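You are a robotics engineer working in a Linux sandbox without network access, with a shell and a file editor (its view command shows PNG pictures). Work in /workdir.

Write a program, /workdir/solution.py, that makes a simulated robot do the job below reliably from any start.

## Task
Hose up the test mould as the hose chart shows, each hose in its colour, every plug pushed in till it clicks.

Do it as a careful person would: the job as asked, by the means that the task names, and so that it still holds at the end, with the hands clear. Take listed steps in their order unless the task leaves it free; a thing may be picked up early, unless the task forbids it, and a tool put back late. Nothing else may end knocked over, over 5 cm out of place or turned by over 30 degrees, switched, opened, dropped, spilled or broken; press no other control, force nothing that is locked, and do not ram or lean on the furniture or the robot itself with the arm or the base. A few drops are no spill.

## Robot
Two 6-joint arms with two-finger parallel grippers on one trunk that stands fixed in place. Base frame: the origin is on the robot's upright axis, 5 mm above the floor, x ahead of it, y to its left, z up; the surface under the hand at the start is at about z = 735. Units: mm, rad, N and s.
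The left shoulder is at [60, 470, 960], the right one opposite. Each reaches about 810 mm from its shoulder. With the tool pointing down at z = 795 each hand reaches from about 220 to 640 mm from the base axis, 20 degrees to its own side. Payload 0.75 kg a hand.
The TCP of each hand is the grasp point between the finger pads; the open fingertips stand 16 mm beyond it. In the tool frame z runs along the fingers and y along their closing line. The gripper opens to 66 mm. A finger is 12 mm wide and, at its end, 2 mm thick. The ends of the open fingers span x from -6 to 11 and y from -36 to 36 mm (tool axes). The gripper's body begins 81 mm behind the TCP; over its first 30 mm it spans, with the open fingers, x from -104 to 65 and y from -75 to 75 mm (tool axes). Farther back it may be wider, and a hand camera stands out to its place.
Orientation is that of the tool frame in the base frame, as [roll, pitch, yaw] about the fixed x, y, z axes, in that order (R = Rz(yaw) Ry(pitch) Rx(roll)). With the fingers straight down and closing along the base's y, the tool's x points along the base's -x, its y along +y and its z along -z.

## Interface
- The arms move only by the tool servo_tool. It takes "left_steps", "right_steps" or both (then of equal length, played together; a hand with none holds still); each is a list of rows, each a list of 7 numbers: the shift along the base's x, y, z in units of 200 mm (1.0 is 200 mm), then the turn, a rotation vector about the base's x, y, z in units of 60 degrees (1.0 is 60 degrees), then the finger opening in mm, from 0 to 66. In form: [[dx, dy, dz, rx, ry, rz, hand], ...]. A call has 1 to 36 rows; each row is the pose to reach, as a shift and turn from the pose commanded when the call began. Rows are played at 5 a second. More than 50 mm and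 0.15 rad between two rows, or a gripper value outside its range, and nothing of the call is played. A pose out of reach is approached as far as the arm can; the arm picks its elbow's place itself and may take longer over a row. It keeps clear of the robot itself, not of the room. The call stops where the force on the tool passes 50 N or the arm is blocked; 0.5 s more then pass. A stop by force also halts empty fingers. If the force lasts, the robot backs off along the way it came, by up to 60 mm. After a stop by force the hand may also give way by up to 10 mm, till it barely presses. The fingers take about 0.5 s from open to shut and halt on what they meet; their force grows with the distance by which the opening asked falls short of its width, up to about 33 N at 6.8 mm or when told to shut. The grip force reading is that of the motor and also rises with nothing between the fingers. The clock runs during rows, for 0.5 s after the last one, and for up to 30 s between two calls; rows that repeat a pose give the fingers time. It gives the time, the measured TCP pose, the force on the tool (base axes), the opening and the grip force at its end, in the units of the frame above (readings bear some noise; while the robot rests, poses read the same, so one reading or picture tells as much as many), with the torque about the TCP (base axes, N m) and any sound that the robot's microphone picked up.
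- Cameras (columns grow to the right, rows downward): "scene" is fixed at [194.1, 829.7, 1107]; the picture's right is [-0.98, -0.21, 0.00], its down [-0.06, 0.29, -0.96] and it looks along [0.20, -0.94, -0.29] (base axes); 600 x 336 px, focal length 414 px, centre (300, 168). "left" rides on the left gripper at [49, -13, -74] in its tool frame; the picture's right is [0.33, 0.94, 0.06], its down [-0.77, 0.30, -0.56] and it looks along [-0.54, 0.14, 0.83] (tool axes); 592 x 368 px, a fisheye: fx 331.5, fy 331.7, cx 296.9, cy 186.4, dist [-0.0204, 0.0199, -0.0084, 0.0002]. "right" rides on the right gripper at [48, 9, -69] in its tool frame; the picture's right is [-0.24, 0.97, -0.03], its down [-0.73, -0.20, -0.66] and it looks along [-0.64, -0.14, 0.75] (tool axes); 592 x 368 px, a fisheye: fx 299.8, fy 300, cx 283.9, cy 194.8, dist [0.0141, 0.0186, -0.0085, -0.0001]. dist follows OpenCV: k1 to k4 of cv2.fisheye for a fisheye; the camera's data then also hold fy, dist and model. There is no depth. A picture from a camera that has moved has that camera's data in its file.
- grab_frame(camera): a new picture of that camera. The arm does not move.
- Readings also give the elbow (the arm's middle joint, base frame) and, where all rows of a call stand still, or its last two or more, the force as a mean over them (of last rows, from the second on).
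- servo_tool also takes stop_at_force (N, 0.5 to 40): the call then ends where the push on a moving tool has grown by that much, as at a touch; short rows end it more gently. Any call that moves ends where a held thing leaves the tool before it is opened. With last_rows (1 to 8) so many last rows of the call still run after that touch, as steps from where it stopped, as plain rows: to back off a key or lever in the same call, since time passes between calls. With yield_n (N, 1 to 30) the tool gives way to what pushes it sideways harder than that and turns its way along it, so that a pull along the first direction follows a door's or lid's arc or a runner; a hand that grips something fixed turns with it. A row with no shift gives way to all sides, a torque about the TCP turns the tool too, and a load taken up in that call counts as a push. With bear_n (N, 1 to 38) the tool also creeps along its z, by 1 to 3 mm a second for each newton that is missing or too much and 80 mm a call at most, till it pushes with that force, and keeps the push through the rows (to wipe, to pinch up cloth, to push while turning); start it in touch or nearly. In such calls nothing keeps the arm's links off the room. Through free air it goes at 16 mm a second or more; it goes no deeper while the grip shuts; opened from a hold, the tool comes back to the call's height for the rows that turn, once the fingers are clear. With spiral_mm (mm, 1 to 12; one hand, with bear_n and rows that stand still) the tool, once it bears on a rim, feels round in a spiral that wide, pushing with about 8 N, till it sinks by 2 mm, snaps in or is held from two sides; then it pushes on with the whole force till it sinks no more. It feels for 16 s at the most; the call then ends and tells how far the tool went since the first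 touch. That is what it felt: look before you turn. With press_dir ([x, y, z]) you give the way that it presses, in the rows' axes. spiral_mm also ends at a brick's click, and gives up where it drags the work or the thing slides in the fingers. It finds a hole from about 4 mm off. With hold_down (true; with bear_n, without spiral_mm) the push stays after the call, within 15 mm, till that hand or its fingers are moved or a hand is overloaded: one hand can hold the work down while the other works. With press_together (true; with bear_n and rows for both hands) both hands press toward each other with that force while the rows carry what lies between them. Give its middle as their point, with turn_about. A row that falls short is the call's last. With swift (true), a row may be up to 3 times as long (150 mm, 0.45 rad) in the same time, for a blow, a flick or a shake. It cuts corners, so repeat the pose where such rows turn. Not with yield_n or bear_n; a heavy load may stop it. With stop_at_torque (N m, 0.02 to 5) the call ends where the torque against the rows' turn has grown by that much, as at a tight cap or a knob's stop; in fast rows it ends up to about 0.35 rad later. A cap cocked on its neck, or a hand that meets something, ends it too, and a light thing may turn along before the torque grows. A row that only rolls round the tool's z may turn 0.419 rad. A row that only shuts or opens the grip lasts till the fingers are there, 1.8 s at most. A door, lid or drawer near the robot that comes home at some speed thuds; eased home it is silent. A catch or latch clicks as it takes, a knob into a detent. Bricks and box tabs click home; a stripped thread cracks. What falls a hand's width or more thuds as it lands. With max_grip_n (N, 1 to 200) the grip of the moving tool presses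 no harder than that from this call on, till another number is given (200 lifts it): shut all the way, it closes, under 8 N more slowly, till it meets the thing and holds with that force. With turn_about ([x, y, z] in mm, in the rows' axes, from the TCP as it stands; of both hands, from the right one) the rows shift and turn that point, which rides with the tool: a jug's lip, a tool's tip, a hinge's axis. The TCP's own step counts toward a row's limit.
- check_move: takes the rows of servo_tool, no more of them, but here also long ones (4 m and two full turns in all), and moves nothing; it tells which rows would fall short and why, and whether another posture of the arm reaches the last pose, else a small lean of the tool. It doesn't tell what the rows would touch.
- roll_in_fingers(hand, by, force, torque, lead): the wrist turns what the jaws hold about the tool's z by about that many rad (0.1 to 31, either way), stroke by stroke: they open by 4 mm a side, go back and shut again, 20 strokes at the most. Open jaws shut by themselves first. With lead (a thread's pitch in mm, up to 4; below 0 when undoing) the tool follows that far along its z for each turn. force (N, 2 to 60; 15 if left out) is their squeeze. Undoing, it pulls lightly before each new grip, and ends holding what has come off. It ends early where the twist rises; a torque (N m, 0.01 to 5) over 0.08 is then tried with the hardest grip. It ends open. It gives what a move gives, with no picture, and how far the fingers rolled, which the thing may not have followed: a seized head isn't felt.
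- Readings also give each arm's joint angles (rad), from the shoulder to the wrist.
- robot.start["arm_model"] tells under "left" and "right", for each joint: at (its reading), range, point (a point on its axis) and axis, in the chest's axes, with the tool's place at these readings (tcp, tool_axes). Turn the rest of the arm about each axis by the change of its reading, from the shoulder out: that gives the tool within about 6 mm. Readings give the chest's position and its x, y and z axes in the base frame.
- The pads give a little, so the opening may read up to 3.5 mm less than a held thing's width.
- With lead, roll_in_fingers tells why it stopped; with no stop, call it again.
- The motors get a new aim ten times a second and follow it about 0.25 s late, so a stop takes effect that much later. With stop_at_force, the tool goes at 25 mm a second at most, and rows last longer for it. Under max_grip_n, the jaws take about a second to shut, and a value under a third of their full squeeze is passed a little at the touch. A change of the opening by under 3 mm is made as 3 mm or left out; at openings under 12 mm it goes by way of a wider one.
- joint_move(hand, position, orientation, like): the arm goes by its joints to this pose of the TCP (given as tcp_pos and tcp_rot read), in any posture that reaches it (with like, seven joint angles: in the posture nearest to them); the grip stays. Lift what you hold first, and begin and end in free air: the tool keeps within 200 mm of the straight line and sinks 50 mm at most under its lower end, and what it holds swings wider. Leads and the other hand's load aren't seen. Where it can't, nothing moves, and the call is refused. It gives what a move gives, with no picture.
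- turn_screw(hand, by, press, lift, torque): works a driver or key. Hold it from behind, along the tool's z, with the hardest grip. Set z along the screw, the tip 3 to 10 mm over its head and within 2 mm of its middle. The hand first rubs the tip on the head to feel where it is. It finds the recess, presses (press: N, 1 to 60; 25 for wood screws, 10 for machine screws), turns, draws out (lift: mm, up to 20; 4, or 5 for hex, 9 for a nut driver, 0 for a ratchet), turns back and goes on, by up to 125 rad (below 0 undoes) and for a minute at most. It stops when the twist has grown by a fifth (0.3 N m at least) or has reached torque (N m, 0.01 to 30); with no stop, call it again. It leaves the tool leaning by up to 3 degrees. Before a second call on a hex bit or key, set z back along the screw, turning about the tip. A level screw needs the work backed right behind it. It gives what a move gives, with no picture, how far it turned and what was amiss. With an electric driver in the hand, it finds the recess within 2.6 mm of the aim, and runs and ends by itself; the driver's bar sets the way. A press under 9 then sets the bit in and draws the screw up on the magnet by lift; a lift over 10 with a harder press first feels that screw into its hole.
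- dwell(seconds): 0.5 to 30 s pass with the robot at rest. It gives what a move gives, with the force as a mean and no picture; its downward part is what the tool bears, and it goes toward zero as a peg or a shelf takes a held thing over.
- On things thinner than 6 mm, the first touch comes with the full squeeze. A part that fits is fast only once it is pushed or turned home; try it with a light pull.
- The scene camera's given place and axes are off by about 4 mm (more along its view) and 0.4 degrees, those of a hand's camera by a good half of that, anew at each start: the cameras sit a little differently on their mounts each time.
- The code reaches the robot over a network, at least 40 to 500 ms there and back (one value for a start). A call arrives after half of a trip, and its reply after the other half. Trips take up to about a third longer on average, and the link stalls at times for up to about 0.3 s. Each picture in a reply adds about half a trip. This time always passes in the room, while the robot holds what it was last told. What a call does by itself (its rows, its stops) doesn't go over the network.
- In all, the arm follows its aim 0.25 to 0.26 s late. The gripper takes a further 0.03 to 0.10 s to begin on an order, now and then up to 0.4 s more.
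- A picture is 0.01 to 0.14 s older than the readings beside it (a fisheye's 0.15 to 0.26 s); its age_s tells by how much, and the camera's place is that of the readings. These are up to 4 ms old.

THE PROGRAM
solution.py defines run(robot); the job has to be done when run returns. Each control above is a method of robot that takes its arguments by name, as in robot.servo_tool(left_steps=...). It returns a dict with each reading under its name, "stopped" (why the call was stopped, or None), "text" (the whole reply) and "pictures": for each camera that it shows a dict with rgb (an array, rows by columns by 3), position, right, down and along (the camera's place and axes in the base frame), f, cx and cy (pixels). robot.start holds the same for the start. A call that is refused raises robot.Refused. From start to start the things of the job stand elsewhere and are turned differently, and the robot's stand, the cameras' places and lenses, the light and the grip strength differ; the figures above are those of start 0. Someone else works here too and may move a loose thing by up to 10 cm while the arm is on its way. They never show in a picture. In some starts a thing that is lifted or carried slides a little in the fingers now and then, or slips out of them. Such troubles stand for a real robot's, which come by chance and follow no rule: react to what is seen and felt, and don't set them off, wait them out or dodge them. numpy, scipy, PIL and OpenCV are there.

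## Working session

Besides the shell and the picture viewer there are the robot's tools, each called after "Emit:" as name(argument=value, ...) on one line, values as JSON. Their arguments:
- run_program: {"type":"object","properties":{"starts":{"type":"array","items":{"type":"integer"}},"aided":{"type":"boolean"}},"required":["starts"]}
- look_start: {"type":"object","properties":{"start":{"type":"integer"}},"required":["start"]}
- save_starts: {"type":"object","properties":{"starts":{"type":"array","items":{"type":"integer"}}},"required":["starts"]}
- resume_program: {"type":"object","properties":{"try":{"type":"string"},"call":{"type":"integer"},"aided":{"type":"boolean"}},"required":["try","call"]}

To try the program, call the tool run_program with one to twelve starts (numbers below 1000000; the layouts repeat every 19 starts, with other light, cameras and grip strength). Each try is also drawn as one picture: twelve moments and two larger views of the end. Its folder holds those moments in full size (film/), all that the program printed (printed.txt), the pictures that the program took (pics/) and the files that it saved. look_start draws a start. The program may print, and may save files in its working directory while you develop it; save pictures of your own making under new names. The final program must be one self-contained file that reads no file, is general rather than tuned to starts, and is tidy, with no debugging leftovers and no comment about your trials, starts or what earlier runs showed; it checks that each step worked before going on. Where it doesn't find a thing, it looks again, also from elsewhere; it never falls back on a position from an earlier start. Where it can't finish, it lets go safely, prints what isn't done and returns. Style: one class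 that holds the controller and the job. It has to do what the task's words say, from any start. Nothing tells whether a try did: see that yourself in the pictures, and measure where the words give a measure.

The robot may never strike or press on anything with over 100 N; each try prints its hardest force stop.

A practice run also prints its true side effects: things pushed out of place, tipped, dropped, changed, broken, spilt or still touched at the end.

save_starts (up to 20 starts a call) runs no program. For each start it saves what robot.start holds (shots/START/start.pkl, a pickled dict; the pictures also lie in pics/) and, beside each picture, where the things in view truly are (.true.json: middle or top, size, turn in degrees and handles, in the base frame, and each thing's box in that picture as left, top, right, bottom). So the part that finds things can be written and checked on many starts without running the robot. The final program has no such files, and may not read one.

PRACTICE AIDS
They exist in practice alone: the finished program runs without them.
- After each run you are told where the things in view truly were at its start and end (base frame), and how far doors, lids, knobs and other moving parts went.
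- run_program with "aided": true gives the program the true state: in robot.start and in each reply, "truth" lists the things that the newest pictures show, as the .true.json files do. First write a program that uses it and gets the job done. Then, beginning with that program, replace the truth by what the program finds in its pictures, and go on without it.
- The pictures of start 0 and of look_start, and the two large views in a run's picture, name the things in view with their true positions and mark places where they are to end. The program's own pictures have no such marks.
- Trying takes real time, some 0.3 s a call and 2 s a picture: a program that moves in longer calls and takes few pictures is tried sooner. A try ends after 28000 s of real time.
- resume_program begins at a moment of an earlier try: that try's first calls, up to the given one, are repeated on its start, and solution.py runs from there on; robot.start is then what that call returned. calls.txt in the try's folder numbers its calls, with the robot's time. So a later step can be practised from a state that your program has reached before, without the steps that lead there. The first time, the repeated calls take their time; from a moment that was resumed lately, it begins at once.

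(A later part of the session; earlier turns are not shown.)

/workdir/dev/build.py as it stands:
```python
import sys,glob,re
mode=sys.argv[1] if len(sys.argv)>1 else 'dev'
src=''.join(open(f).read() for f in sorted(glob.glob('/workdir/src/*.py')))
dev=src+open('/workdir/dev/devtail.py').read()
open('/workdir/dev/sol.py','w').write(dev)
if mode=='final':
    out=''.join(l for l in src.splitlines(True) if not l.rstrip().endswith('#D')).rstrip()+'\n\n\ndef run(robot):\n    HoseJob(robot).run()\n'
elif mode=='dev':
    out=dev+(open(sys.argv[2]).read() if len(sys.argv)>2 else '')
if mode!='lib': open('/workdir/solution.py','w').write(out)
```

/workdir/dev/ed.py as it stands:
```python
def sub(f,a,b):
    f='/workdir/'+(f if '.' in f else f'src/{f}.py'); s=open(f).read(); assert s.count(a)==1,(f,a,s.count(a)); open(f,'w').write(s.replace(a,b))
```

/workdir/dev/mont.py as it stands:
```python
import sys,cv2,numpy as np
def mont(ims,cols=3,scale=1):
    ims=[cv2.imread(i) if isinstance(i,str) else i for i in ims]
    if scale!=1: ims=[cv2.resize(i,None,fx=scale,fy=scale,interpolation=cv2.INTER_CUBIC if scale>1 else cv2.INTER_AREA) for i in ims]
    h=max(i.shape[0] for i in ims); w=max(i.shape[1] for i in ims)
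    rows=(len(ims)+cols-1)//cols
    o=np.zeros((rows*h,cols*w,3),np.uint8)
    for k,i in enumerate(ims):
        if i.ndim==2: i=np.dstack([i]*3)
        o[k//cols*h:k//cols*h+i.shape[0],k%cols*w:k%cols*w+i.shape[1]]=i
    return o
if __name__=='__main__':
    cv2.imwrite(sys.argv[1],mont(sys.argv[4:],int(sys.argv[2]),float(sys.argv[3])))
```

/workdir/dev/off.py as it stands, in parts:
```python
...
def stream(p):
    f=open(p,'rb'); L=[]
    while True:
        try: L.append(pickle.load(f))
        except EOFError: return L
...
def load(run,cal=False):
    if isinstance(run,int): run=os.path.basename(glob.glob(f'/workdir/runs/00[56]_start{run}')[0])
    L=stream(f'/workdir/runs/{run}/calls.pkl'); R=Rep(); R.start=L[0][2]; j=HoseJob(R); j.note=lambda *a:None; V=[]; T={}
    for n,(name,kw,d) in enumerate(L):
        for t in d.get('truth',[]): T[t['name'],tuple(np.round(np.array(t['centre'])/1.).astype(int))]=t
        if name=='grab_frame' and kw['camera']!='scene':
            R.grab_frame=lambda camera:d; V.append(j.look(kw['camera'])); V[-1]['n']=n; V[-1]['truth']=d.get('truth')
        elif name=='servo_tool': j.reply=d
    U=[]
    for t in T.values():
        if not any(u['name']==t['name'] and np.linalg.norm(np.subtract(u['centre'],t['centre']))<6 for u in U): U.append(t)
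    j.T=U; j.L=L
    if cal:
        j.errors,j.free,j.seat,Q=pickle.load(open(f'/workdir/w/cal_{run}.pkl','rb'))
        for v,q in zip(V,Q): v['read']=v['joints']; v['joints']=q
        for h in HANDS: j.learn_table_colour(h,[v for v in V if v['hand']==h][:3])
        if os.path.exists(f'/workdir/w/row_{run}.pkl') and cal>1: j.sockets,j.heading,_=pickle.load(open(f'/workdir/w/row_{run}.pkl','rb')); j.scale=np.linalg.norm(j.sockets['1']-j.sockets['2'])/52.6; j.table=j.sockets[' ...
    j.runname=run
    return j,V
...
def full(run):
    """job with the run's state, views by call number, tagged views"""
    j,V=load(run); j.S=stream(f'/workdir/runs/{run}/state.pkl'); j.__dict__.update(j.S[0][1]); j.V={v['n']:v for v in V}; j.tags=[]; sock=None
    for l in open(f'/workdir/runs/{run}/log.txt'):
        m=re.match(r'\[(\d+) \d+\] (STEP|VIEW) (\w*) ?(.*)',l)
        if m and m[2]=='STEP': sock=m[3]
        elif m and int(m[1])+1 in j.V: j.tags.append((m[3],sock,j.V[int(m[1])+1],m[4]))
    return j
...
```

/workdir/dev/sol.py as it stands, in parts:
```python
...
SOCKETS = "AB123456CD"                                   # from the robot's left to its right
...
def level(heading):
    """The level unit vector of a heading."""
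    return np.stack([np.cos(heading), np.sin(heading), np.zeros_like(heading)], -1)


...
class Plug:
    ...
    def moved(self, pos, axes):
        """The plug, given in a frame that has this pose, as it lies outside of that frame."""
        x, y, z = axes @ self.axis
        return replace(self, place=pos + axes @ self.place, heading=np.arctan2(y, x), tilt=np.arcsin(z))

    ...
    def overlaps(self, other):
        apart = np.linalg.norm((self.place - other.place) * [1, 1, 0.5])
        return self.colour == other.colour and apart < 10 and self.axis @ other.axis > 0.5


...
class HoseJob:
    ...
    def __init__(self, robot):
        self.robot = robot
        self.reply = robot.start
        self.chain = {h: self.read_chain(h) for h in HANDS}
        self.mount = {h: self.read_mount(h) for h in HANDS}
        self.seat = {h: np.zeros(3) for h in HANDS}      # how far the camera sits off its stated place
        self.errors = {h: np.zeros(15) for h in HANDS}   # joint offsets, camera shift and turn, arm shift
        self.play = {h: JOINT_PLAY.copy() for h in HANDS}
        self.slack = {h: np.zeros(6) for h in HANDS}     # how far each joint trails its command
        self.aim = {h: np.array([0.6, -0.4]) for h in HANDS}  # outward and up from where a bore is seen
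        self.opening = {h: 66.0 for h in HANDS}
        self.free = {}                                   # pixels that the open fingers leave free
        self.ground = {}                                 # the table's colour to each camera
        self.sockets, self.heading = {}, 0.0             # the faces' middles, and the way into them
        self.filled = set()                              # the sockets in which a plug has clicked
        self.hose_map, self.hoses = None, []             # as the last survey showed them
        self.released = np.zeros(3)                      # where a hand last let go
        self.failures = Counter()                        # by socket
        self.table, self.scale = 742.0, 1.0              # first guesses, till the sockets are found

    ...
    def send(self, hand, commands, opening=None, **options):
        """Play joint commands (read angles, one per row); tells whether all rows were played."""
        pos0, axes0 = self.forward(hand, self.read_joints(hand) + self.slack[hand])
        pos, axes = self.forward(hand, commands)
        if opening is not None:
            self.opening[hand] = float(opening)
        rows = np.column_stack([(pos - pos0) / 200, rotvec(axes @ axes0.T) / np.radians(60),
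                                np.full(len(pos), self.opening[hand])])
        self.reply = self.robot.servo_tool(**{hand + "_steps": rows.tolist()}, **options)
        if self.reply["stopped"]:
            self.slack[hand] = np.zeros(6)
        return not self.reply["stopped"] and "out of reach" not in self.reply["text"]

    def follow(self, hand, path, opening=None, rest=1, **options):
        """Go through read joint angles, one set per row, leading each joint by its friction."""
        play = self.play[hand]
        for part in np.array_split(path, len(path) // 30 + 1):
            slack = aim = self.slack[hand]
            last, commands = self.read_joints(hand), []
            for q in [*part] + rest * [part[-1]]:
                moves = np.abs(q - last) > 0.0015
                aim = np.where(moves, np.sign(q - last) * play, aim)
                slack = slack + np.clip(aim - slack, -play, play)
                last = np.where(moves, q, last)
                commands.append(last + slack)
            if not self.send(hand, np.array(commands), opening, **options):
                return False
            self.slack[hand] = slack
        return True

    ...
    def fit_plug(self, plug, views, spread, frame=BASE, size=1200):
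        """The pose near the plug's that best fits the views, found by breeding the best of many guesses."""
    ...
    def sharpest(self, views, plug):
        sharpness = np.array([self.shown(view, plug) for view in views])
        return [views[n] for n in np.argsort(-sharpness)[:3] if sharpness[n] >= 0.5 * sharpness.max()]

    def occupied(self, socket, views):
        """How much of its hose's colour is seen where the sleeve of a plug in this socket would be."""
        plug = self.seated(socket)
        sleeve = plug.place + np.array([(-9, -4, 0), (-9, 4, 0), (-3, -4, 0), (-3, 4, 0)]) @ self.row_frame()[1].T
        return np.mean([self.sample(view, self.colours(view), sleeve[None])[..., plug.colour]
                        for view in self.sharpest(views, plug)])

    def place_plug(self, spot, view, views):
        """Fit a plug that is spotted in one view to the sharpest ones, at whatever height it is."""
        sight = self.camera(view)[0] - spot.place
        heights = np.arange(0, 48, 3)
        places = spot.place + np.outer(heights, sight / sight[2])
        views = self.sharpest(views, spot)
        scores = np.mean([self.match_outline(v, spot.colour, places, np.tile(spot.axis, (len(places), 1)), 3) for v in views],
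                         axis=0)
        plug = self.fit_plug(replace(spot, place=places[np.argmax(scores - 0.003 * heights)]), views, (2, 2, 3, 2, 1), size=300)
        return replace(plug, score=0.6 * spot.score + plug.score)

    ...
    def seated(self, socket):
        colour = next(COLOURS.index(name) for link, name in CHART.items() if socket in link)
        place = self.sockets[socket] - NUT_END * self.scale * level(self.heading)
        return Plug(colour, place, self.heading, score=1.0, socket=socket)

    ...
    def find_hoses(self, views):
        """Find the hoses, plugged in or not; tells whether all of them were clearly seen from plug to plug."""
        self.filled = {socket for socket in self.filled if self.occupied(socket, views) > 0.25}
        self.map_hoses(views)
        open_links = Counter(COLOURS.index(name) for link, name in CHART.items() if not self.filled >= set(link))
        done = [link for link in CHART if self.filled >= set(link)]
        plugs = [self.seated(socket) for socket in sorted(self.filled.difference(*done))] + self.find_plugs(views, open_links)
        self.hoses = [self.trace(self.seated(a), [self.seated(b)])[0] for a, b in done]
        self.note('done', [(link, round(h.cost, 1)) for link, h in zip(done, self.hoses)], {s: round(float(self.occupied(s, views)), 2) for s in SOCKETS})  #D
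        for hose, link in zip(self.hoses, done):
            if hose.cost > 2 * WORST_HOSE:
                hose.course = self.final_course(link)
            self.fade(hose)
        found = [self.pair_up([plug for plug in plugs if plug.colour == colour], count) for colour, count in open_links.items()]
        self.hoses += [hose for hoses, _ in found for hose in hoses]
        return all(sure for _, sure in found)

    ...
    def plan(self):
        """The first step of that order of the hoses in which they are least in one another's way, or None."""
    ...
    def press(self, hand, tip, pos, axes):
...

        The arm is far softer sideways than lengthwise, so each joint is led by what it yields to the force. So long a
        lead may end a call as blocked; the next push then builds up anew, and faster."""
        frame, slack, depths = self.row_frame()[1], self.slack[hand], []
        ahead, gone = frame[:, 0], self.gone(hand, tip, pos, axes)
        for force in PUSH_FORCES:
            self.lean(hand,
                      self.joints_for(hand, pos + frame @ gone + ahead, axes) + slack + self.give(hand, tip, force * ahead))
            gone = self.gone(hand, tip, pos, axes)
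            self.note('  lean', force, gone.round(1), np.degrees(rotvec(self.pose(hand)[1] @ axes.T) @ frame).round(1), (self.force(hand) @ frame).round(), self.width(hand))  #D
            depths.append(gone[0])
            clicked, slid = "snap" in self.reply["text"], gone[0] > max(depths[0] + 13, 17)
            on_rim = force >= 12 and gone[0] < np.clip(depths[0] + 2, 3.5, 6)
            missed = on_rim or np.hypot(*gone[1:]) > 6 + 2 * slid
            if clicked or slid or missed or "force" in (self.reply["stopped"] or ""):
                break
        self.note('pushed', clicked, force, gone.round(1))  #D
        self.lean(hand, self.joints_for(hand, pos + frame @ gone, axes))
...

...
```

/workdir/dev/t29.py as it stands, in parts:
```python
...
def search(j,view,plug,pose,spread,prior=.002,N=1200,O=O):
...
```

```bash
cd /workdir && cat > dev/t50.py <<'E'
"""how far each filled plug seems to stand out in surveys"""
from off import *
def out(j,s,W):
    p=j.seated(s); f=j.fit_plug(p.moved(-3*level(j.heading),np.eye(3)),j.sharpest(W,p),(4,1,0.5,0.5,0.5),size=150)
    return (p.place-f.place)@p.axis
for run in sys.argv[1:]:
    j=full(run); tagged={v['n'] for _,_,v,_ in j.tags}
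    for n,st in (j.S[-10::2] if '190018' in run else j.S[-2:]):
        j.__dict__.update(st); W=list(itertools.takewhile(lambda v:v['n'] not in tagged,[j.V[m] for m in sorted(j.V) if m>n]))[:10]
        print(run[-6:],n,' '.join(f"{s}{'' if s in j.filled else '*'}:{out(j,s,W):4.1f}" for s in SOCKETS if j.occupied(s,W)>0.5),flush=True)
        for v in W:
            for k in ('tones','colours'): v.pop(k,None)
    del j
E
python3 dev/build.py lib; for r in 027_start190018 033_start3800{06,08,12,13,16,17,18} 023_start{29,43,46,75}; do timeout 200 python3 dev/t50.py $r; done
```

```text
190018 720 A:-1.5 B:-1.5 1:-1.4 3*: 4.9 4:-0.6 6:-0.2 C:-0.7 D: 0.7
190018 826 A:-1.8 B:-1.3 1:-1.0 2:-1.0 3*: 3.7 4:-0.5 5:-0.0 6:-0.6 C:-0.9 D: 0.8
190018 890 A:-1.5 B:-1.9 1:-0.9 2:-1.0 3*: 5.3 4:-0.7 5:-0.4 6:-0.7 C:-1.0 D: 0.6
190018 958 A:-1.6 B:-1.5 1:-0.7 2:-1.0 3*: 6.3 4:-0.2 5: 0.1 6:-0.4 C:-0.8 D: 0.9
190018 1021 A:-1.8 B:-1.9 1:-0.9 2:-0.8 3*: 6.7 4:-0.3 5: 0.0 6:-0.3 C:-1.0 D: 0.5
380006 581 B: 2.2 1: 1.2 2:-0.1 3: 1.1 4: 0.8 5:-0.3 6: 1.4 C:-0.6 D:-1.5
380006 632 A: 0.6 B: 1.9 1: 1.1 2:-0.3 3: 0.9 4: 0.3 5:-0.3 6: 1.6 C:-0.5 D:-1.5
380008 568 A:-1.0 B: 0.4 2:-0.8 3: 0.2 4:-1.9 5:-2.0 6:-2.0 C:-1.0 D:-0.5
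380008 620 A:-1.1 B: 0.5 1:-0.6 2:-0.6 3: 0.5 4:-1.6 5:-1.8 6:-1.8 C:-1.0 D:-0.5
380012 539 A: 1.6 B: 0.7 1: 0.0 2:-1.0 3:-0.9 4:-1.6 5:-1.0 6:-2.4 C:-2.3
380012 589 A: 1.5 B: 0.7 1: 0.2 2:-0.9 3:-1.0 4:-1.7 5:-1.0 6:-2.1 C:-2.3 D:-2.8
380013 562 A:-1.0 B:-0.3 1:-0.7 2:-1.2 3:-0.6 4:-1.5 5:-1.6 6:-0.5 C:-0.5
380013 610 A:-1.0 B:-0.3 1:-1.0 2:-1.5 3:-0.8 4:-1.6 5:-1.9 6:-0.8 C:-0.9 D: 0.6
380016 618 A: 0.7 B:-0.2 1: 0.0 2:-0.0 3: 0.3 4:-0.3 5:-1.0 6: 0.9 D:-0.8
380016 663 A: 0.5 B:-0.4 1: 0.1 2:-0.3 3: 0.2 4:-0.2 5:-0.5 6: 1.1 C:-0.7 D:-0.6
380017 626 A: 0.4 B:-0.1 1:-0.8 2:-1.5 3:-0.7 4:-1.8 5:-0.9 6:-1.5 D:-0.4
380017 675 A: 0.5 B: 0.0 1:-1.0 2:-1.4 3:-0.6 4:-1.8 5:-1.0 6:-1.6 C:-0.9 D:-0.2
380018 540 A:-0.5 B: 0.3 1:-0.3 3:-0.8 4:-0.6 5:-1.7 6:-1.2 C:-0.5 D:-2.1
380018 589 A:-0.5 B: 0.2 1:-0.4 2:-1.6 3:-0.9 4:-0.6 5:-1.8 6:-1.2 C:-0.6 D:-2.0
tart29 570 A:-0.7 B:-0.9 1:-1.3 2:-1.7 3:-0.9 4:-1.2 5:-1.2 6:-1.6 C:-1.1
tart29 619 A:-0.9 B:-1.1 1:-1.1 2:-1.6 3:-0.7 4:-0.8 5:-1.4 6:-1.5 C:-1.1 D:-1.3
tart43 550 A:-0.7 1:-0.4 2:-0.7 3:-1.0 4:-1.2 5:-0.8 6:-1.4 C:-0.5 D: 0.3
tart43 597 A:-0.9 B: 0.8 1:-0.7 2:-0.9 3:-0.5 4:-0.8 5:-0.7 6:-1.5 C:-0.6 D: 0.2
tart46 546 A:-0.2 B: 0.1 2: 0.7 3: 0.3 4:-0.6 5:-0.1 6:-0.9 C:-1.1 D:-0.4
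tart46 598 A:-0.1 B: 0.1 1: 0.6 2: 0.6 3: 0.2 4:-0.5 5:-0.0 6:-0.8 C:-1.0 D:-0.4
tart75 551 A: 1.3 B:-0.0 1:-0.1 3:-0.3 4:-1.3 5:-1.3 6:-1.5 C:-0.3 D:-2.2
tart75 628 A: 1.4 B: 0.1 1:-0.3 2:-1.2 3:-0.8 4:-1.5 5:-1.4 6:-1.7 C:-0.6 D:-2.1
```

```bash
cd /workdir && python3 - <<'E'
import sys; sys.path.insert(0,'dev')
from ed import sub
sub('00_head','''        self.hose_map, self.hoses =''','''        self.popped = False                              # whether a plug was heard to come loose since the last survey
        self.hose_map, self.hoses =''')
sub('20_motion','''        if self.reply["stopped"]:
            self.slack''','''        self.popped |= self.heard("pop")
        if self.reply["stopped"]:
            self.slack''')
sub('20_motion','''    def follow(self''','''    def heard(self, sound):
        return sound in str(self.reply.get("heard"))

    def follow(self''')
sub('80_handle','''"snap" in self.reply["text"]''','''self.heard("snap")''')
sub('60_plugs','''    def place_plug(self''','''    def stands_out(self, socket, views):
        """How far the plug in a socket is seen to be short of home."""
        home = self.seated(socket)
        seen = self.fit_plug(home.moved(-3 * home.axis, np.eye(3)), self.sharpest(views, home), (4, 1, 0.5, 0.5, 0.5), size=150)
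        return (home.place - seen.place) @ home.axis

    def check_filled(self, views):
        """Strike off the sockets whose plug has been pulled out again, wholly or part way."""
        self.filled = {socket for socket in self.filled if self.occupied(socket, views) > 0.25
                       and not (self.popped and self.stands_out(socket, views) > 2.5)}
        self.popped = False

    def place_plug(self''')
sub('65_hoses','''        self.filled = {socket for socket in self.filled if self.occupied(socket, views) > 0.25}
''','''        self.check_filled(views)
''')
E
python3 dev/wrap.py; python3 dev/build.py lib; cat > dev/t51.py <<'E'
from off import *
c=Counter()
for run in ('033_start380016','033_start380008','033_start380018'):
    for name,kw,d in stream(f'/workdir/runs/{run}/calls.pkl'):
        if 'heard' in d.get('text','') or 'heard' in d: c[repr(d.get('heard')),re.search('heard.*',d['text'])[0]]+=1
print(c)
j=full('027_start190018'); tagged={v['n'] for _,_,v,_ in j.tags}
for n,st in j.S[-10:-1:3]:
    W=list(itertools.takewhile(lambda v:v['n'] not in tagged,[j.V[m] for m in sorted(j.V) if m>n]))[:10]
    for pop in (False,True):
        j.__dict__.update(st); j.filled=j.filled|{'3'}; j.popped=pop; j.find_hoses(W); s=j.plan(); print(n,pop,''.join(sorted(j.filled)),j.popped,s and (s.socket,s.plug.overlaps(j.seated(s.socket))))
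E
python3 dev/t51.py
```

```text
Counter({("'snap'", 'heard: snap'): 31, ("'pop'", 'heard: pop'): 1})
720 False 1346ABCD False ('5', False)
720 True 146ABCD False ('5', False)
861 False 123456ABCD False None
861 True 12456ABCD False ('3', True)
958 False 123456ABCD False None
958 True 12456ABCD False ('3', True)
```

```bash
cd /workdir && python3 dev/build.py final && cp solution.py w/final_v2.py && rm -rf w/src_final2 && cp -r src w/src_final2 && python3 -m py_compile solution.py && awk 'length>128' solution.py | wc -l; grep -nE "note\(|keep\(|#D|open\(|pickle|truth|start [0-9]" solution.py; python3 -m pyflakes solution.py 2>&1 | head -5; diff w/final_v1.py solution.py
```

```text
0
python3.13: No module named pyflakes
191a192
>         self.popped = False                              # whether a plug was heard to come loose since the last survey
293a295
>         self.popped |= self.heard("pop")
297a300,302
>     def heard(self, sound):
>         return sound in str(self.reply.get("heard"))
> 
746a752,763
>     def stands_out(self, socket, views):
>         """How far the plug in a socket is seen to be short of home."""
>         home = self.seated(socket)
>         seen = self.fit_plug(home.moved(-3 * home.axis, np.eye(3)), self.sharpest(views, home), (4, 1, 0.5, 0.5, 0.5), size=150)
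>         return (home.place - seen.place) @ home.axis
> 
>     def check_filled(self, views):
>         """Strike off the sockets whose plug has been pulled out again, wholly or part way."""
>         self.filled = {socket for socket in self.filled if self.occupied(socket, views) > 0.25
>                        and not (self.popped and self.stands_out(socket, views) > 2.5)}
>         self.popped = False
> 
857c874
<         self.filled = {socket for socket in self.filled if self.occupied(socket, views) > 0.25}
---
>         self.check_filled(views)
1172c1189
<         """Press the tip ahead, harder and harder; gives 'clicked', 'missed' or, if the fingers went on alone, 'slid'.
---
>         """Press the tip ahead, harder and harder; gives 'clicked', 'missed' or, if the plug is in but not home, 'stuck'.
1174c1191,1192
<         The arm is far softer sideways than lengthwise, so each joint is led by what it yields to the force."""
---
>         The arm is far softer sideways than lengthwise, so each joint is led by what it yields to the force. So long a
>         lead may end a call as blocked; the next push then builds up anew, and faster."""
1182c1200
<             clicked, slid = "snap" in self.reply["text"], gone[0] > max(depths[0] + 13, 17)
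---
>             clicked, slid = self.heard("snap"), gone[0] > max(depths[0] + 13, 17)
1184,1185c1202,1203
<             missed = on_rim or np.hypot(*gone[1:]) > 6 + 2 * slid or self.reply["stopped"]
<             if clicked or slid or missed:
---
>             missed = on_rim or np.hypot(*gone[1:]) > 6 + 2 * slid
>             if clicked or slid or missed or "force" in (self.reply["stopped"] or ""):
1188c1206
<         return "clicked" if clicked else "slid" if slid and not missed else "missed"
---
>         return "clicked" if clicked else "stuck" if max(depths) > 10 and not missed else "missed"
1209a1228,1236
>     def push_home(self, step, points):
>         """Come down round a plug that was left sticking in its socket and press it home; tells whether it clicked."""
>         axes = tool_axes(self.heading, step.pitch)
>         behind = self.seated(step.socket).moved(-20 * level(self.heading), np.eye(3))
>         self.grip(step.hand, behind, PLUG_RADIUS, axes, points, 26)
>         clicked = self.push_from_behind(step.hand, step.socket, axes)
>         self.let_go(step.hand)
>         return clicked
> 
1250a1278,1279
>         if plug and plug.overlaps(self.seated(step.socket)) and self.push_home(step, points):
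>             return True
```

Emit:
run_program(starts=[570000,570001,570002,570003,570004,570005,570007])

```text
start 570000: the program ran to its end; ended at 1134 s after 564 calls; force stops 0; side effects: none; picture: runs/034_start570000/film.png
truly, at the start (base frame, mm): blue water hose middle [261.0, 270.0, 740.0]; blue hose plug middle [372.0, 334.0, 744.0], turned -83.0 degrees; blue hose plug middle [383.0, 230.0, 744.0], turned -85.0 degrees; blue water hose middle [348.0, 137.0, 740.0]; blue hose plug middle [454.0, 230.0, 744.0], turned -62.0 degrees; blue hose plug middle [466.0, 66.0, 744.0], turned -105.0 degrees; yellow water hose middle [323.0, -62.0, 740.0]; yellow hose plug middle [428.0, 20.0, 744.0], turned -72.0 degrees; yellow hose plug middle [447.0, -120.0, 744.0], turned -89.0 degrees; red water hose middle [254.0, -252.0, 740.0]; red hose plug middle [300.0, -138.0, 744.0], turned -45.0 degrees; red hose plug middle [360.0, -189.0, 744.0], turned -36.0 degrees; red water hose middle [367.0, -412.0, 740.0]; red hose plug middle [458.0, -320.0, 744.0], turned -73.0 degrees; red hose plug middle [496.0, -430.0, 744.0], turned -71.0 degrees
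truly, at the end (base frame, mm): blue water hose middle [382.0, 184.0, 767.0]; blue hose plug middle [494.0, 263.0, 783.0], turned -89.0 degrees; blue hose plug middle [497.0, 110.0, 783.0], turned -89.0 degrees; blue water hose middle [388.0, 102.0, 766.0]; blue hose plug middle [495.0, 204.0, 783.0], turned -88.0 degrees; blue hose plug middle [499.0, 5.0, 783.0], turned -91.0 degrees; yellow water hose middle [388.0, -19.0, 762.0]; yellow hose plug middle [498.0, 57.0, 782.0], turned -88.0 degrees; yellow hose plug middle [502.0, -100.0, 783.0], turned -89.0 degrees; red water hose middle [393.0, -148.0, 767.0]; red hose plug middle [501.0, -48.0, 783.0], turned -88.0 degrees; red hose plug middle [504.0, -246.0, 783.0], turned -91.0 degrees; red water hose middle [391.0, -231.0, 768.0]; red hose plug middle [503.0, -153.0, 783.0], turned -89.0 degrees; red hose plug middle [506.0, -306.0, 783.0], turned -90.0 degrees

start 570001: the program ran to its end; ended at 1233 s after 558 calls; force stops 0; side effects: none; picture: runs/034_start570001/film.png
truly, at the start (base frame, mm): blue water hose middle [406.0, 184.0, 754.0]; blue hose plug middle [494.0, 270.0, 757.0], turned -66.0 degrees; blue hose plug middle [524.0, 207.0, 757.0], turned -56.0 degrees; blue water hose middle [414.0, 70.0, 754.0]; blue hose plug middle [511.0, 148.0, 757.0], turned -72.0 degrees; blue hose plug middle [535.0, 74.0, 757.0], turned -66.0 degrees; yellow water hose middle [401.0, -45.0, 754.0]; yellow hose plug middle [513.0, 15.0, 757.0], turned -85.0 degrees; yellow hose plug middle [521.0, -85.0, 757.0], turned -85.0 degrees; red water hose middle [335.0, -151.0, 756.0]; red hose plug middle [436.0, -75.0, 758.0], turned -69.0 degrees; red hose plug middle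 [458.0, -167.0, 757.0], turned -75.0 degrees; red water hose middle [335.0, -297.0, 754.0]; red hose plug middle [435.0, -233.0, 757.0], turned -79.0 degrees; red hose plug middle [454.0, -287.0, 757.0], turned -64.0 degrees
truly, at the end (base frame, mm): blue water hose middle [418.0, 271.0, 777.0]; blue hose plug middle [527.0, 352.0, 796.0], turned -87.0 degrees; blue hose plug middle [534.0, 199.0, 796.0], turned -88.0 degrees; blue water hose middle [424.0, 188.0, 780.0]; blue hose plug middle [528.0, 293.0, 796.0], turned -86.0 degrees; blue hose plug middle [538.0, 94.0, 796.0], turned -88.0 degrees; yellow water hose middle [426.0, 66.0, 777.0]; yellow hose plug middle [536.0, 146.0, 796.0], turned -86.0 degrees; yellow hose plug middle [541.0, -10.0, 796.0], turned -86.0 degrees; red water hose middle [435.0, -63.0, 779.0]; red hose plug middle [539.0, 41.0, 796.0], turned -87.0 degrees; red hose plug middle [548.0, -157.0, 797.0], turned -88.0 degrees; red water hose middle [434.0, -143.0, 779.0]; red hose plug middle [543.0, -63.0, 797.0], turned -87.0 degrees; red hose plug middle [550.0, -216.0, 796.0], turned -87.0 degrees

start 570002: the program ran to its end; ended at 1138 s after 579 calls; force stops 0; side effects: none; picture: runs/034_start570002/film.png
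truly, at the start (base frame, mm): blue water hose middle [263.0, 352.0, 754.0]; blue hose plug middle [384.0, 414.0, 758.0], turned -88.0 degrees; blue hose plug middle [371.0, 267.0, 758.0], turned -103.0 degrees; blue water hose middle [308.0, 148.0, 754.0]; blue hose plug middle [382.0, 247.0, 758.0], turned -61.0 degrees; blue hose plug middle [432.0, 172.0, 758.0], turned -56.0 degrees; yellow water hose middle [336.0, -5.0, 754.0]; yellow hose plug middle [425.0, 96.0, 758.0], turned -64.0 degrees; yellow hose plug middle [465.0, -22.0, 758.0], turned -73.0 degrees; red water hose middle [352.0, -223.0, 760.0]; red hose plug middle [428.0, -124.0, 758.0], turned -60.0 degrees; red hose plug middle [478.0, -211.0, 758.0], turned -60.0 degrees; red water hose middle [261.0, -270.0, 754.0]; red hose plug middle [379.0, -228.0, 758.0], turned -90.0 degrees; red hose plug middle [377.0, -301.0, 758.0], turned -82.0 degrees
truly, at the end (base frame, mm): blue water hose middle [349.0, 189.0, 778.0]; blue hose plug middle [447.0, 284.0, 797.0], turned -81.0 degrees; blue hose plug middle [473.0, 134.0, 797.0], turned -81.0 degrees; blue water hose middle [366.0, 108.0, 781.0]; blue hose plug middle [457.0, 225.0, 797.0], turned -80.0 degrees; yellow water hose middle [385.0, -15.0, 780.0]; yellow hose plug middle [509.0, -74.0, 797.0], turned -81.0 degrees; red water hose middle [409.0, -138.0, 791.0]; red hose plug middle [500.0, -23.0, 797.0], turned -80.0 degrees; red hose plug middle [534.0, -218.0, 797.0], turned -80.0 degrees; red water hose middle [419.0, -222.0, 782.0]; red hose plug middle [518.0, -127.0, 797.0], turned -80.0 degrees; red hose plug middle [543.0, -277.0, 797.0], turned -80.0 degrees

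start 570003: the program ran to its end; ended at 1537 s after 659 calls; force stops 0; side effects: none; picture: runs/034_start570003/film.png
truly, at the start (base frame, mm): blue water hose middle [434.0, 180.0, 756.0]; blue hose plug middle [549.0, 219.0, 757.0], turned -90.0 degrees; blue hose plug middle [551.0, 119.0, 757.0], turned -90.0 degrees; blue water hose middle [311.0, 162.0, 756.0]; blue hose plug middle [439.0, 165.0, 757.0], turned -110.0 degrees; blue hose plug middle [396.0, 66.0, 758.0], turned -117.0 degrees; yellow water hose middle [355.0, 91.0, 754.0]; yellow hose plug middle [481.0, 108.0, 757.0], turned -105.0 degrees; yellow hose plug middle [455.0, 12.0, 757.0], turned -105.0 degrees; red water hose middle [381.0, -106.0, 754.0]; red hose plug middle [506.0, -84.0, 757.0], turned -103.0 degrees; red hose plug middle [483.0, -182.0, 757.0], turned -103.0 degrees; red water hose middle [362.0, -388.0, 754.0]; red hose plug middle [469.0, -318.0, 757.0], turned -82.0 degrees; red hose plug middle [486.0, -422.0, 757.0], turned -80.0 degrees
truly, at the end (base frame, mm): blue water hose middle [451.0, 180.0, 783.0]; blue hose plug middle [569.0, 239.0, 796.0], turned -93.0 degrees; blue hose plug middle [558.0, 87.0, 797.0], turned -95.0 degrees; blue water hose middle [449.0, 89.0, 779.0]; blue hose plug middle [565.0, 180.0, 796.0], turned -95.0 degrees; blue hose plug middle [549.0, -18.0, 796.0], turned -96.0 degrees; yellow water hose middle [435.0, -38.0, 777.0]; yellow hose plug middle [553.0, 34.0, 796.0], turned -97.0 degrees; yellow hose plug middle [541.0, -123.0, 796.0], turned -95.0 degrees; red water hose middle [429.0, -161.0, 778.0]; red hose plug middle [545.0, -71.0, 796.0], turned -93.0 degrees; red hose plug middle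 [529.0, -269.0, 796.0], turned -96.0 degrees; red water hose middle [418.0, -242.0, 781.0]; red hose plug middle [537.0, -176.0, 796.0], turned -94.0 degrees; red hose plug middle [525.0, -328.0, 797.0], turned -95.0 degrees

start 570004: the program ran to its end; ended at 1054 s after 561 calls; force stops 0; side effects: none; picture: runs/034_start570004/film.png
truly, at the start (base frame, mm): blue water hose middle [353.0, 414.0, 739.0]; blue hose plug middle [478.0, 400.0, 743.0], turned -121.0 degrees; blue hose plug middle [427.0, 304.0, 743.0], turned -128.0 degrees; blue water hose middle [367.0, 97.0, 739.0]; blue hose plug middle [464.0, 188.0, 743.0], turned -68.0 degrees; blue hose plug middle [491.0, 85.0, 743.0], turned -69.0 degrees; yellow water hose middle [378.0, 43.0, 745.0]; yellow hose plug middle [460.0, -41.0, 744.0], turned -159.0 degrees; yellow hose plug middle [413.0, -74.0, 743.0], turned -143.0 degrees; red water hose middle [341.0, -157.0, 739.0]; red hose plug middle [458.0, -106.0, 743.0], turned -90.0 degrees; red hose plug middle [459.0, -206.0, 743.0], turned -90.0 degrees; red water hose middle [343.0, -308.0, 739.0]; red hose plug middle [466.0, -245.0, 743.0], turned -89.0 degrees; red hose plug middle [451.0, -395.0, 743.0], turned -104.0 degrees
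truly, at the end (base frame, mm): blue water hose middle [407.0, 102.0, 767.0]; blue hose plug middle [519.0, 199.0, 783.0], turned -91.0 degrees; blue hose plug middle [514.0, 1.0, 783.0], turned -93.0 degrees; blue water hose middle [405.0, 187.0, 767.0]; blue hose plug middle [521.0, 259.0, 783.0], turned -91.0 degrees; yellow water hose middle [400.0, -21.0, 761.0]; yellow hose plug middle [510.0, -106.0, 783.0], turned -92.0 degrees; red water hose middle [400.0, -149.0, 767.0]; red hose plug middle [513.0, -53.0, 783.0], turned -91.0 degrees; red hose plug middle [507.0, -251.0, 783.0], turned -92.0 degrees; red water hose middle [393.0, -233.0, 768.0]; red hose plug middle [509.0, -161.0, 783.0], turned -91.0 degrees; red hose plug middle [505.0, -311.0, 783.0], turned -92.0 degrees

start 570005: the program ran to its end; ended at 1118 s after 590 calls; force stops 0; side effects: none; picture: runs/034_start570005/film.png
truly, at the start (base frame, mm): blue water hose middle [414.0, 282.0, 743.0]; blue hose plug middle [504.0, 387.0, 746.0], turned -63.0 degrees; blue hose plug middle [542.0, 251.0, 746.0], turned -78.0 degrees; blue water hose middle [375.0, 38.0, 742.0]; blue hose plug middle [478.0, 107.0, 746.0], turned -77.0 degrees; blue hose plug middle [500.0, 10.0, 746.0], turned -78.0 degrees; yellow water hose middle [322.0, -119.0, 743.0]; yellow hose plug middle [396.0, -21.0, 746.0], turned -65.0 degrees; yellow hose plug middle [446.0, -98.0, 746.0], turned -56.0 degrees; red water hose middle [295.0, -245.0, 743.0]; red hose plug middle [403.0, -182.0, 746.0], turned -81.0 degrees; red hose plug middle [413.0, -261.0, 746.0], turned -70.0 degrees; red water hose middle [291.0, -380.0, 743.0]; red hose plug middle [404.0, -322.0, 746.0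], turned -90.0 degrees; red hose plug middle [408.0, -423.0, 746.0], turned -81.0 degrees
truly, at the end (base frame, mm): blue water hose middle [407.0, 49.0, 767.0]; blue hose plug middle [519.0, 146.0, 783.0], turned -92.0 degrees; blue hose plug middle [511.0, -55.0, 783.0], turned -93.0 degrees; blue water hose middle [407.0, 131.0, 767.0]; blue hose plug middle [522.0, 202.0, 783.0], turned -91.0 degrees; blue hose plug middle [515.0, 45.0, 783.0], turned -94.0 degrees; yellow water hose middle [398.0, -76.0, 763.0]; yellow hose plug middle [513.0, -6.0, 783.0], turned -92.0 degrees; yellow hose plug middle [505.0, -155.0, 783.0], turned -93.0 degrees; red water hose middle [396.0, -200.0, 768.0]; red hose plug middle [509.0, -106.0, 783.0], turned -92.0 degrees; red hose plug middle [499.0, -307.0, 783.0], turned -94.0 degrees; red water hose middle [389.0, -279.0, 769.0]; red hose plug middle [504.0, -205.0, 783.0], turned -92.0 degrees; red hose plug middle [497.0, -363.0, 783.0], turned -92.0 degrees

start 570007: the program ran to its end; ended at 1224 s after 592 calls; force stops 0; side effects: none; picture: runs/034_start570007/film.png
truly, at the start (base frame, mm): blue water hose middle [287.0, 357.0, 747.0]; blue hose plug middle [314.0, 493.0, 745.0], turned -34.0 degrees; blue hose plug middle [420.0, 387.0, 746.0], turned -52.0 degrees; blue water hose middle [291.0, 312.0, 741.0]; blue hose plug middle [415.0, 336.0, 745.0], turned -103.0 degrees; blue hose plug middle [394.0, 238.0, 745.0], turned -102.0 degrees; yellow water hose middle [377.0, 66.0, 743.0]; yellow hose plug middle [451.0, 167.0, 745.0], turned -61.0 degrees; yellow hose plug middle [503.0, 82.0, 745.0], turned -60.0 degrees; red water hose middle [335.0, -14.0,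 742.0]; red hose plug middle [456.0, 31.0, 746.0], turned -94.0 degrees; red hose plug middle [445.0, -78.0, 745.0], turned -96.0 degrees; red water hose middle [330.0, -238.0, 741.0]; red hose plug middle [385.0, -126.0, 745.0], turned -50.0 degrees; red hose plug middle [448.0, -197.0, 745.0], turned -48.0 degrees
truly, at the end (base frame, mm): blue water hose middle [368.0, 318.0, 767.0]; blue hose plug middle [471.0, 410.0, 783.0], turned -84.0 degrees; blue hose plug middle [488.0, 254.0, 782.0], turned -84.0 degrees; blue water hose middle [380.0, 241.0, 767.0]; blue hose plug middle [477.0, 353.0, 782.0], turned -82.0 degrees; blue hose plug middle [499.0, 154.0, 782.0], turned -85.0 degrees; yellow water hose middle [390.0, 115.0, 764.0]; yellow hose plug middle [494.0, 203.0, 782.0], turned -83.0 degrees; yellow hose plug middle [510.0, 53.0, 783.0], turned -85.0 degrees; red water hose middle [409.0, -9.0, 764.0]; red hose plug middle [504.0, 102.0, 782.0], turned -82.0 degrees; red hose plug middle [527.0, -97.0, 782.0], turned -85.0 degrees; red water hose middle [412.0, -86.0, 765.0]; red hose plug middle [516.0, 1.0, 782.0], turned -82.0 degrees; red hose plug middle [532.0, -153.0, 782.0], turned -84.0 degrees
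```

```bash
cd /workdir; wc -c runs/034_*/printed.txt; cat dev/endpics.py; python3 dev/endpics.py 034_start570002 034_start570004
```

```text
0 runs/034_start570000/printed.txt
0 runs/034_start570001/printed.txt
0 runs/034_start570002/printed.txt
0 runs/034_start570003/printed.txt
0 runs/034_start570004/printed.txt
0 runs/034_start570005/printed.txt
0 runs/034_start570007/printed.txt
0 total
"""endpics.py RUN [RUN..]: the last survey's ten pictures -> w/a.png"""
import sys,glob,cv2,numpy as np,re,os
rows=[]
for r in sys.argv[1:]:
    r,*sel=r.split(':')
    fs=sorted(glob.glob(f'/workdir/runs/{r}/pics/*.png')+glob.glob(f'/workdir/runs/{r}/pics/*.jpg'),key=lambda f:int(re.match(r'\d+',os.path.basename(f))[0]))[-10:]
    L=[f for f in fs if 'left' in os.path.basename(f)][::-1]; R=[f for f in fs if 'right' in os.path.basename(f)]
    fs=L+R
    for k in (map(int,sel[0]) if sel else (1,3,4,5,6,8)):
        im=cv2.imread(fs[k])[::-1,::-1].copy(); cv2.putText(im,r[-6:]+' '+os.path.basename(fs[k]),(5,360),0,.6,(255,255,255),2); rows.append(im)
while len(rows)%3: rows.append(np.zeros_like(rows[0]))
cv2.imwrite('/workdir/w/a.png',np.vstack([np.hstack(rows[i:i+3]) for i in range(0,len(rows),3)]))
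```

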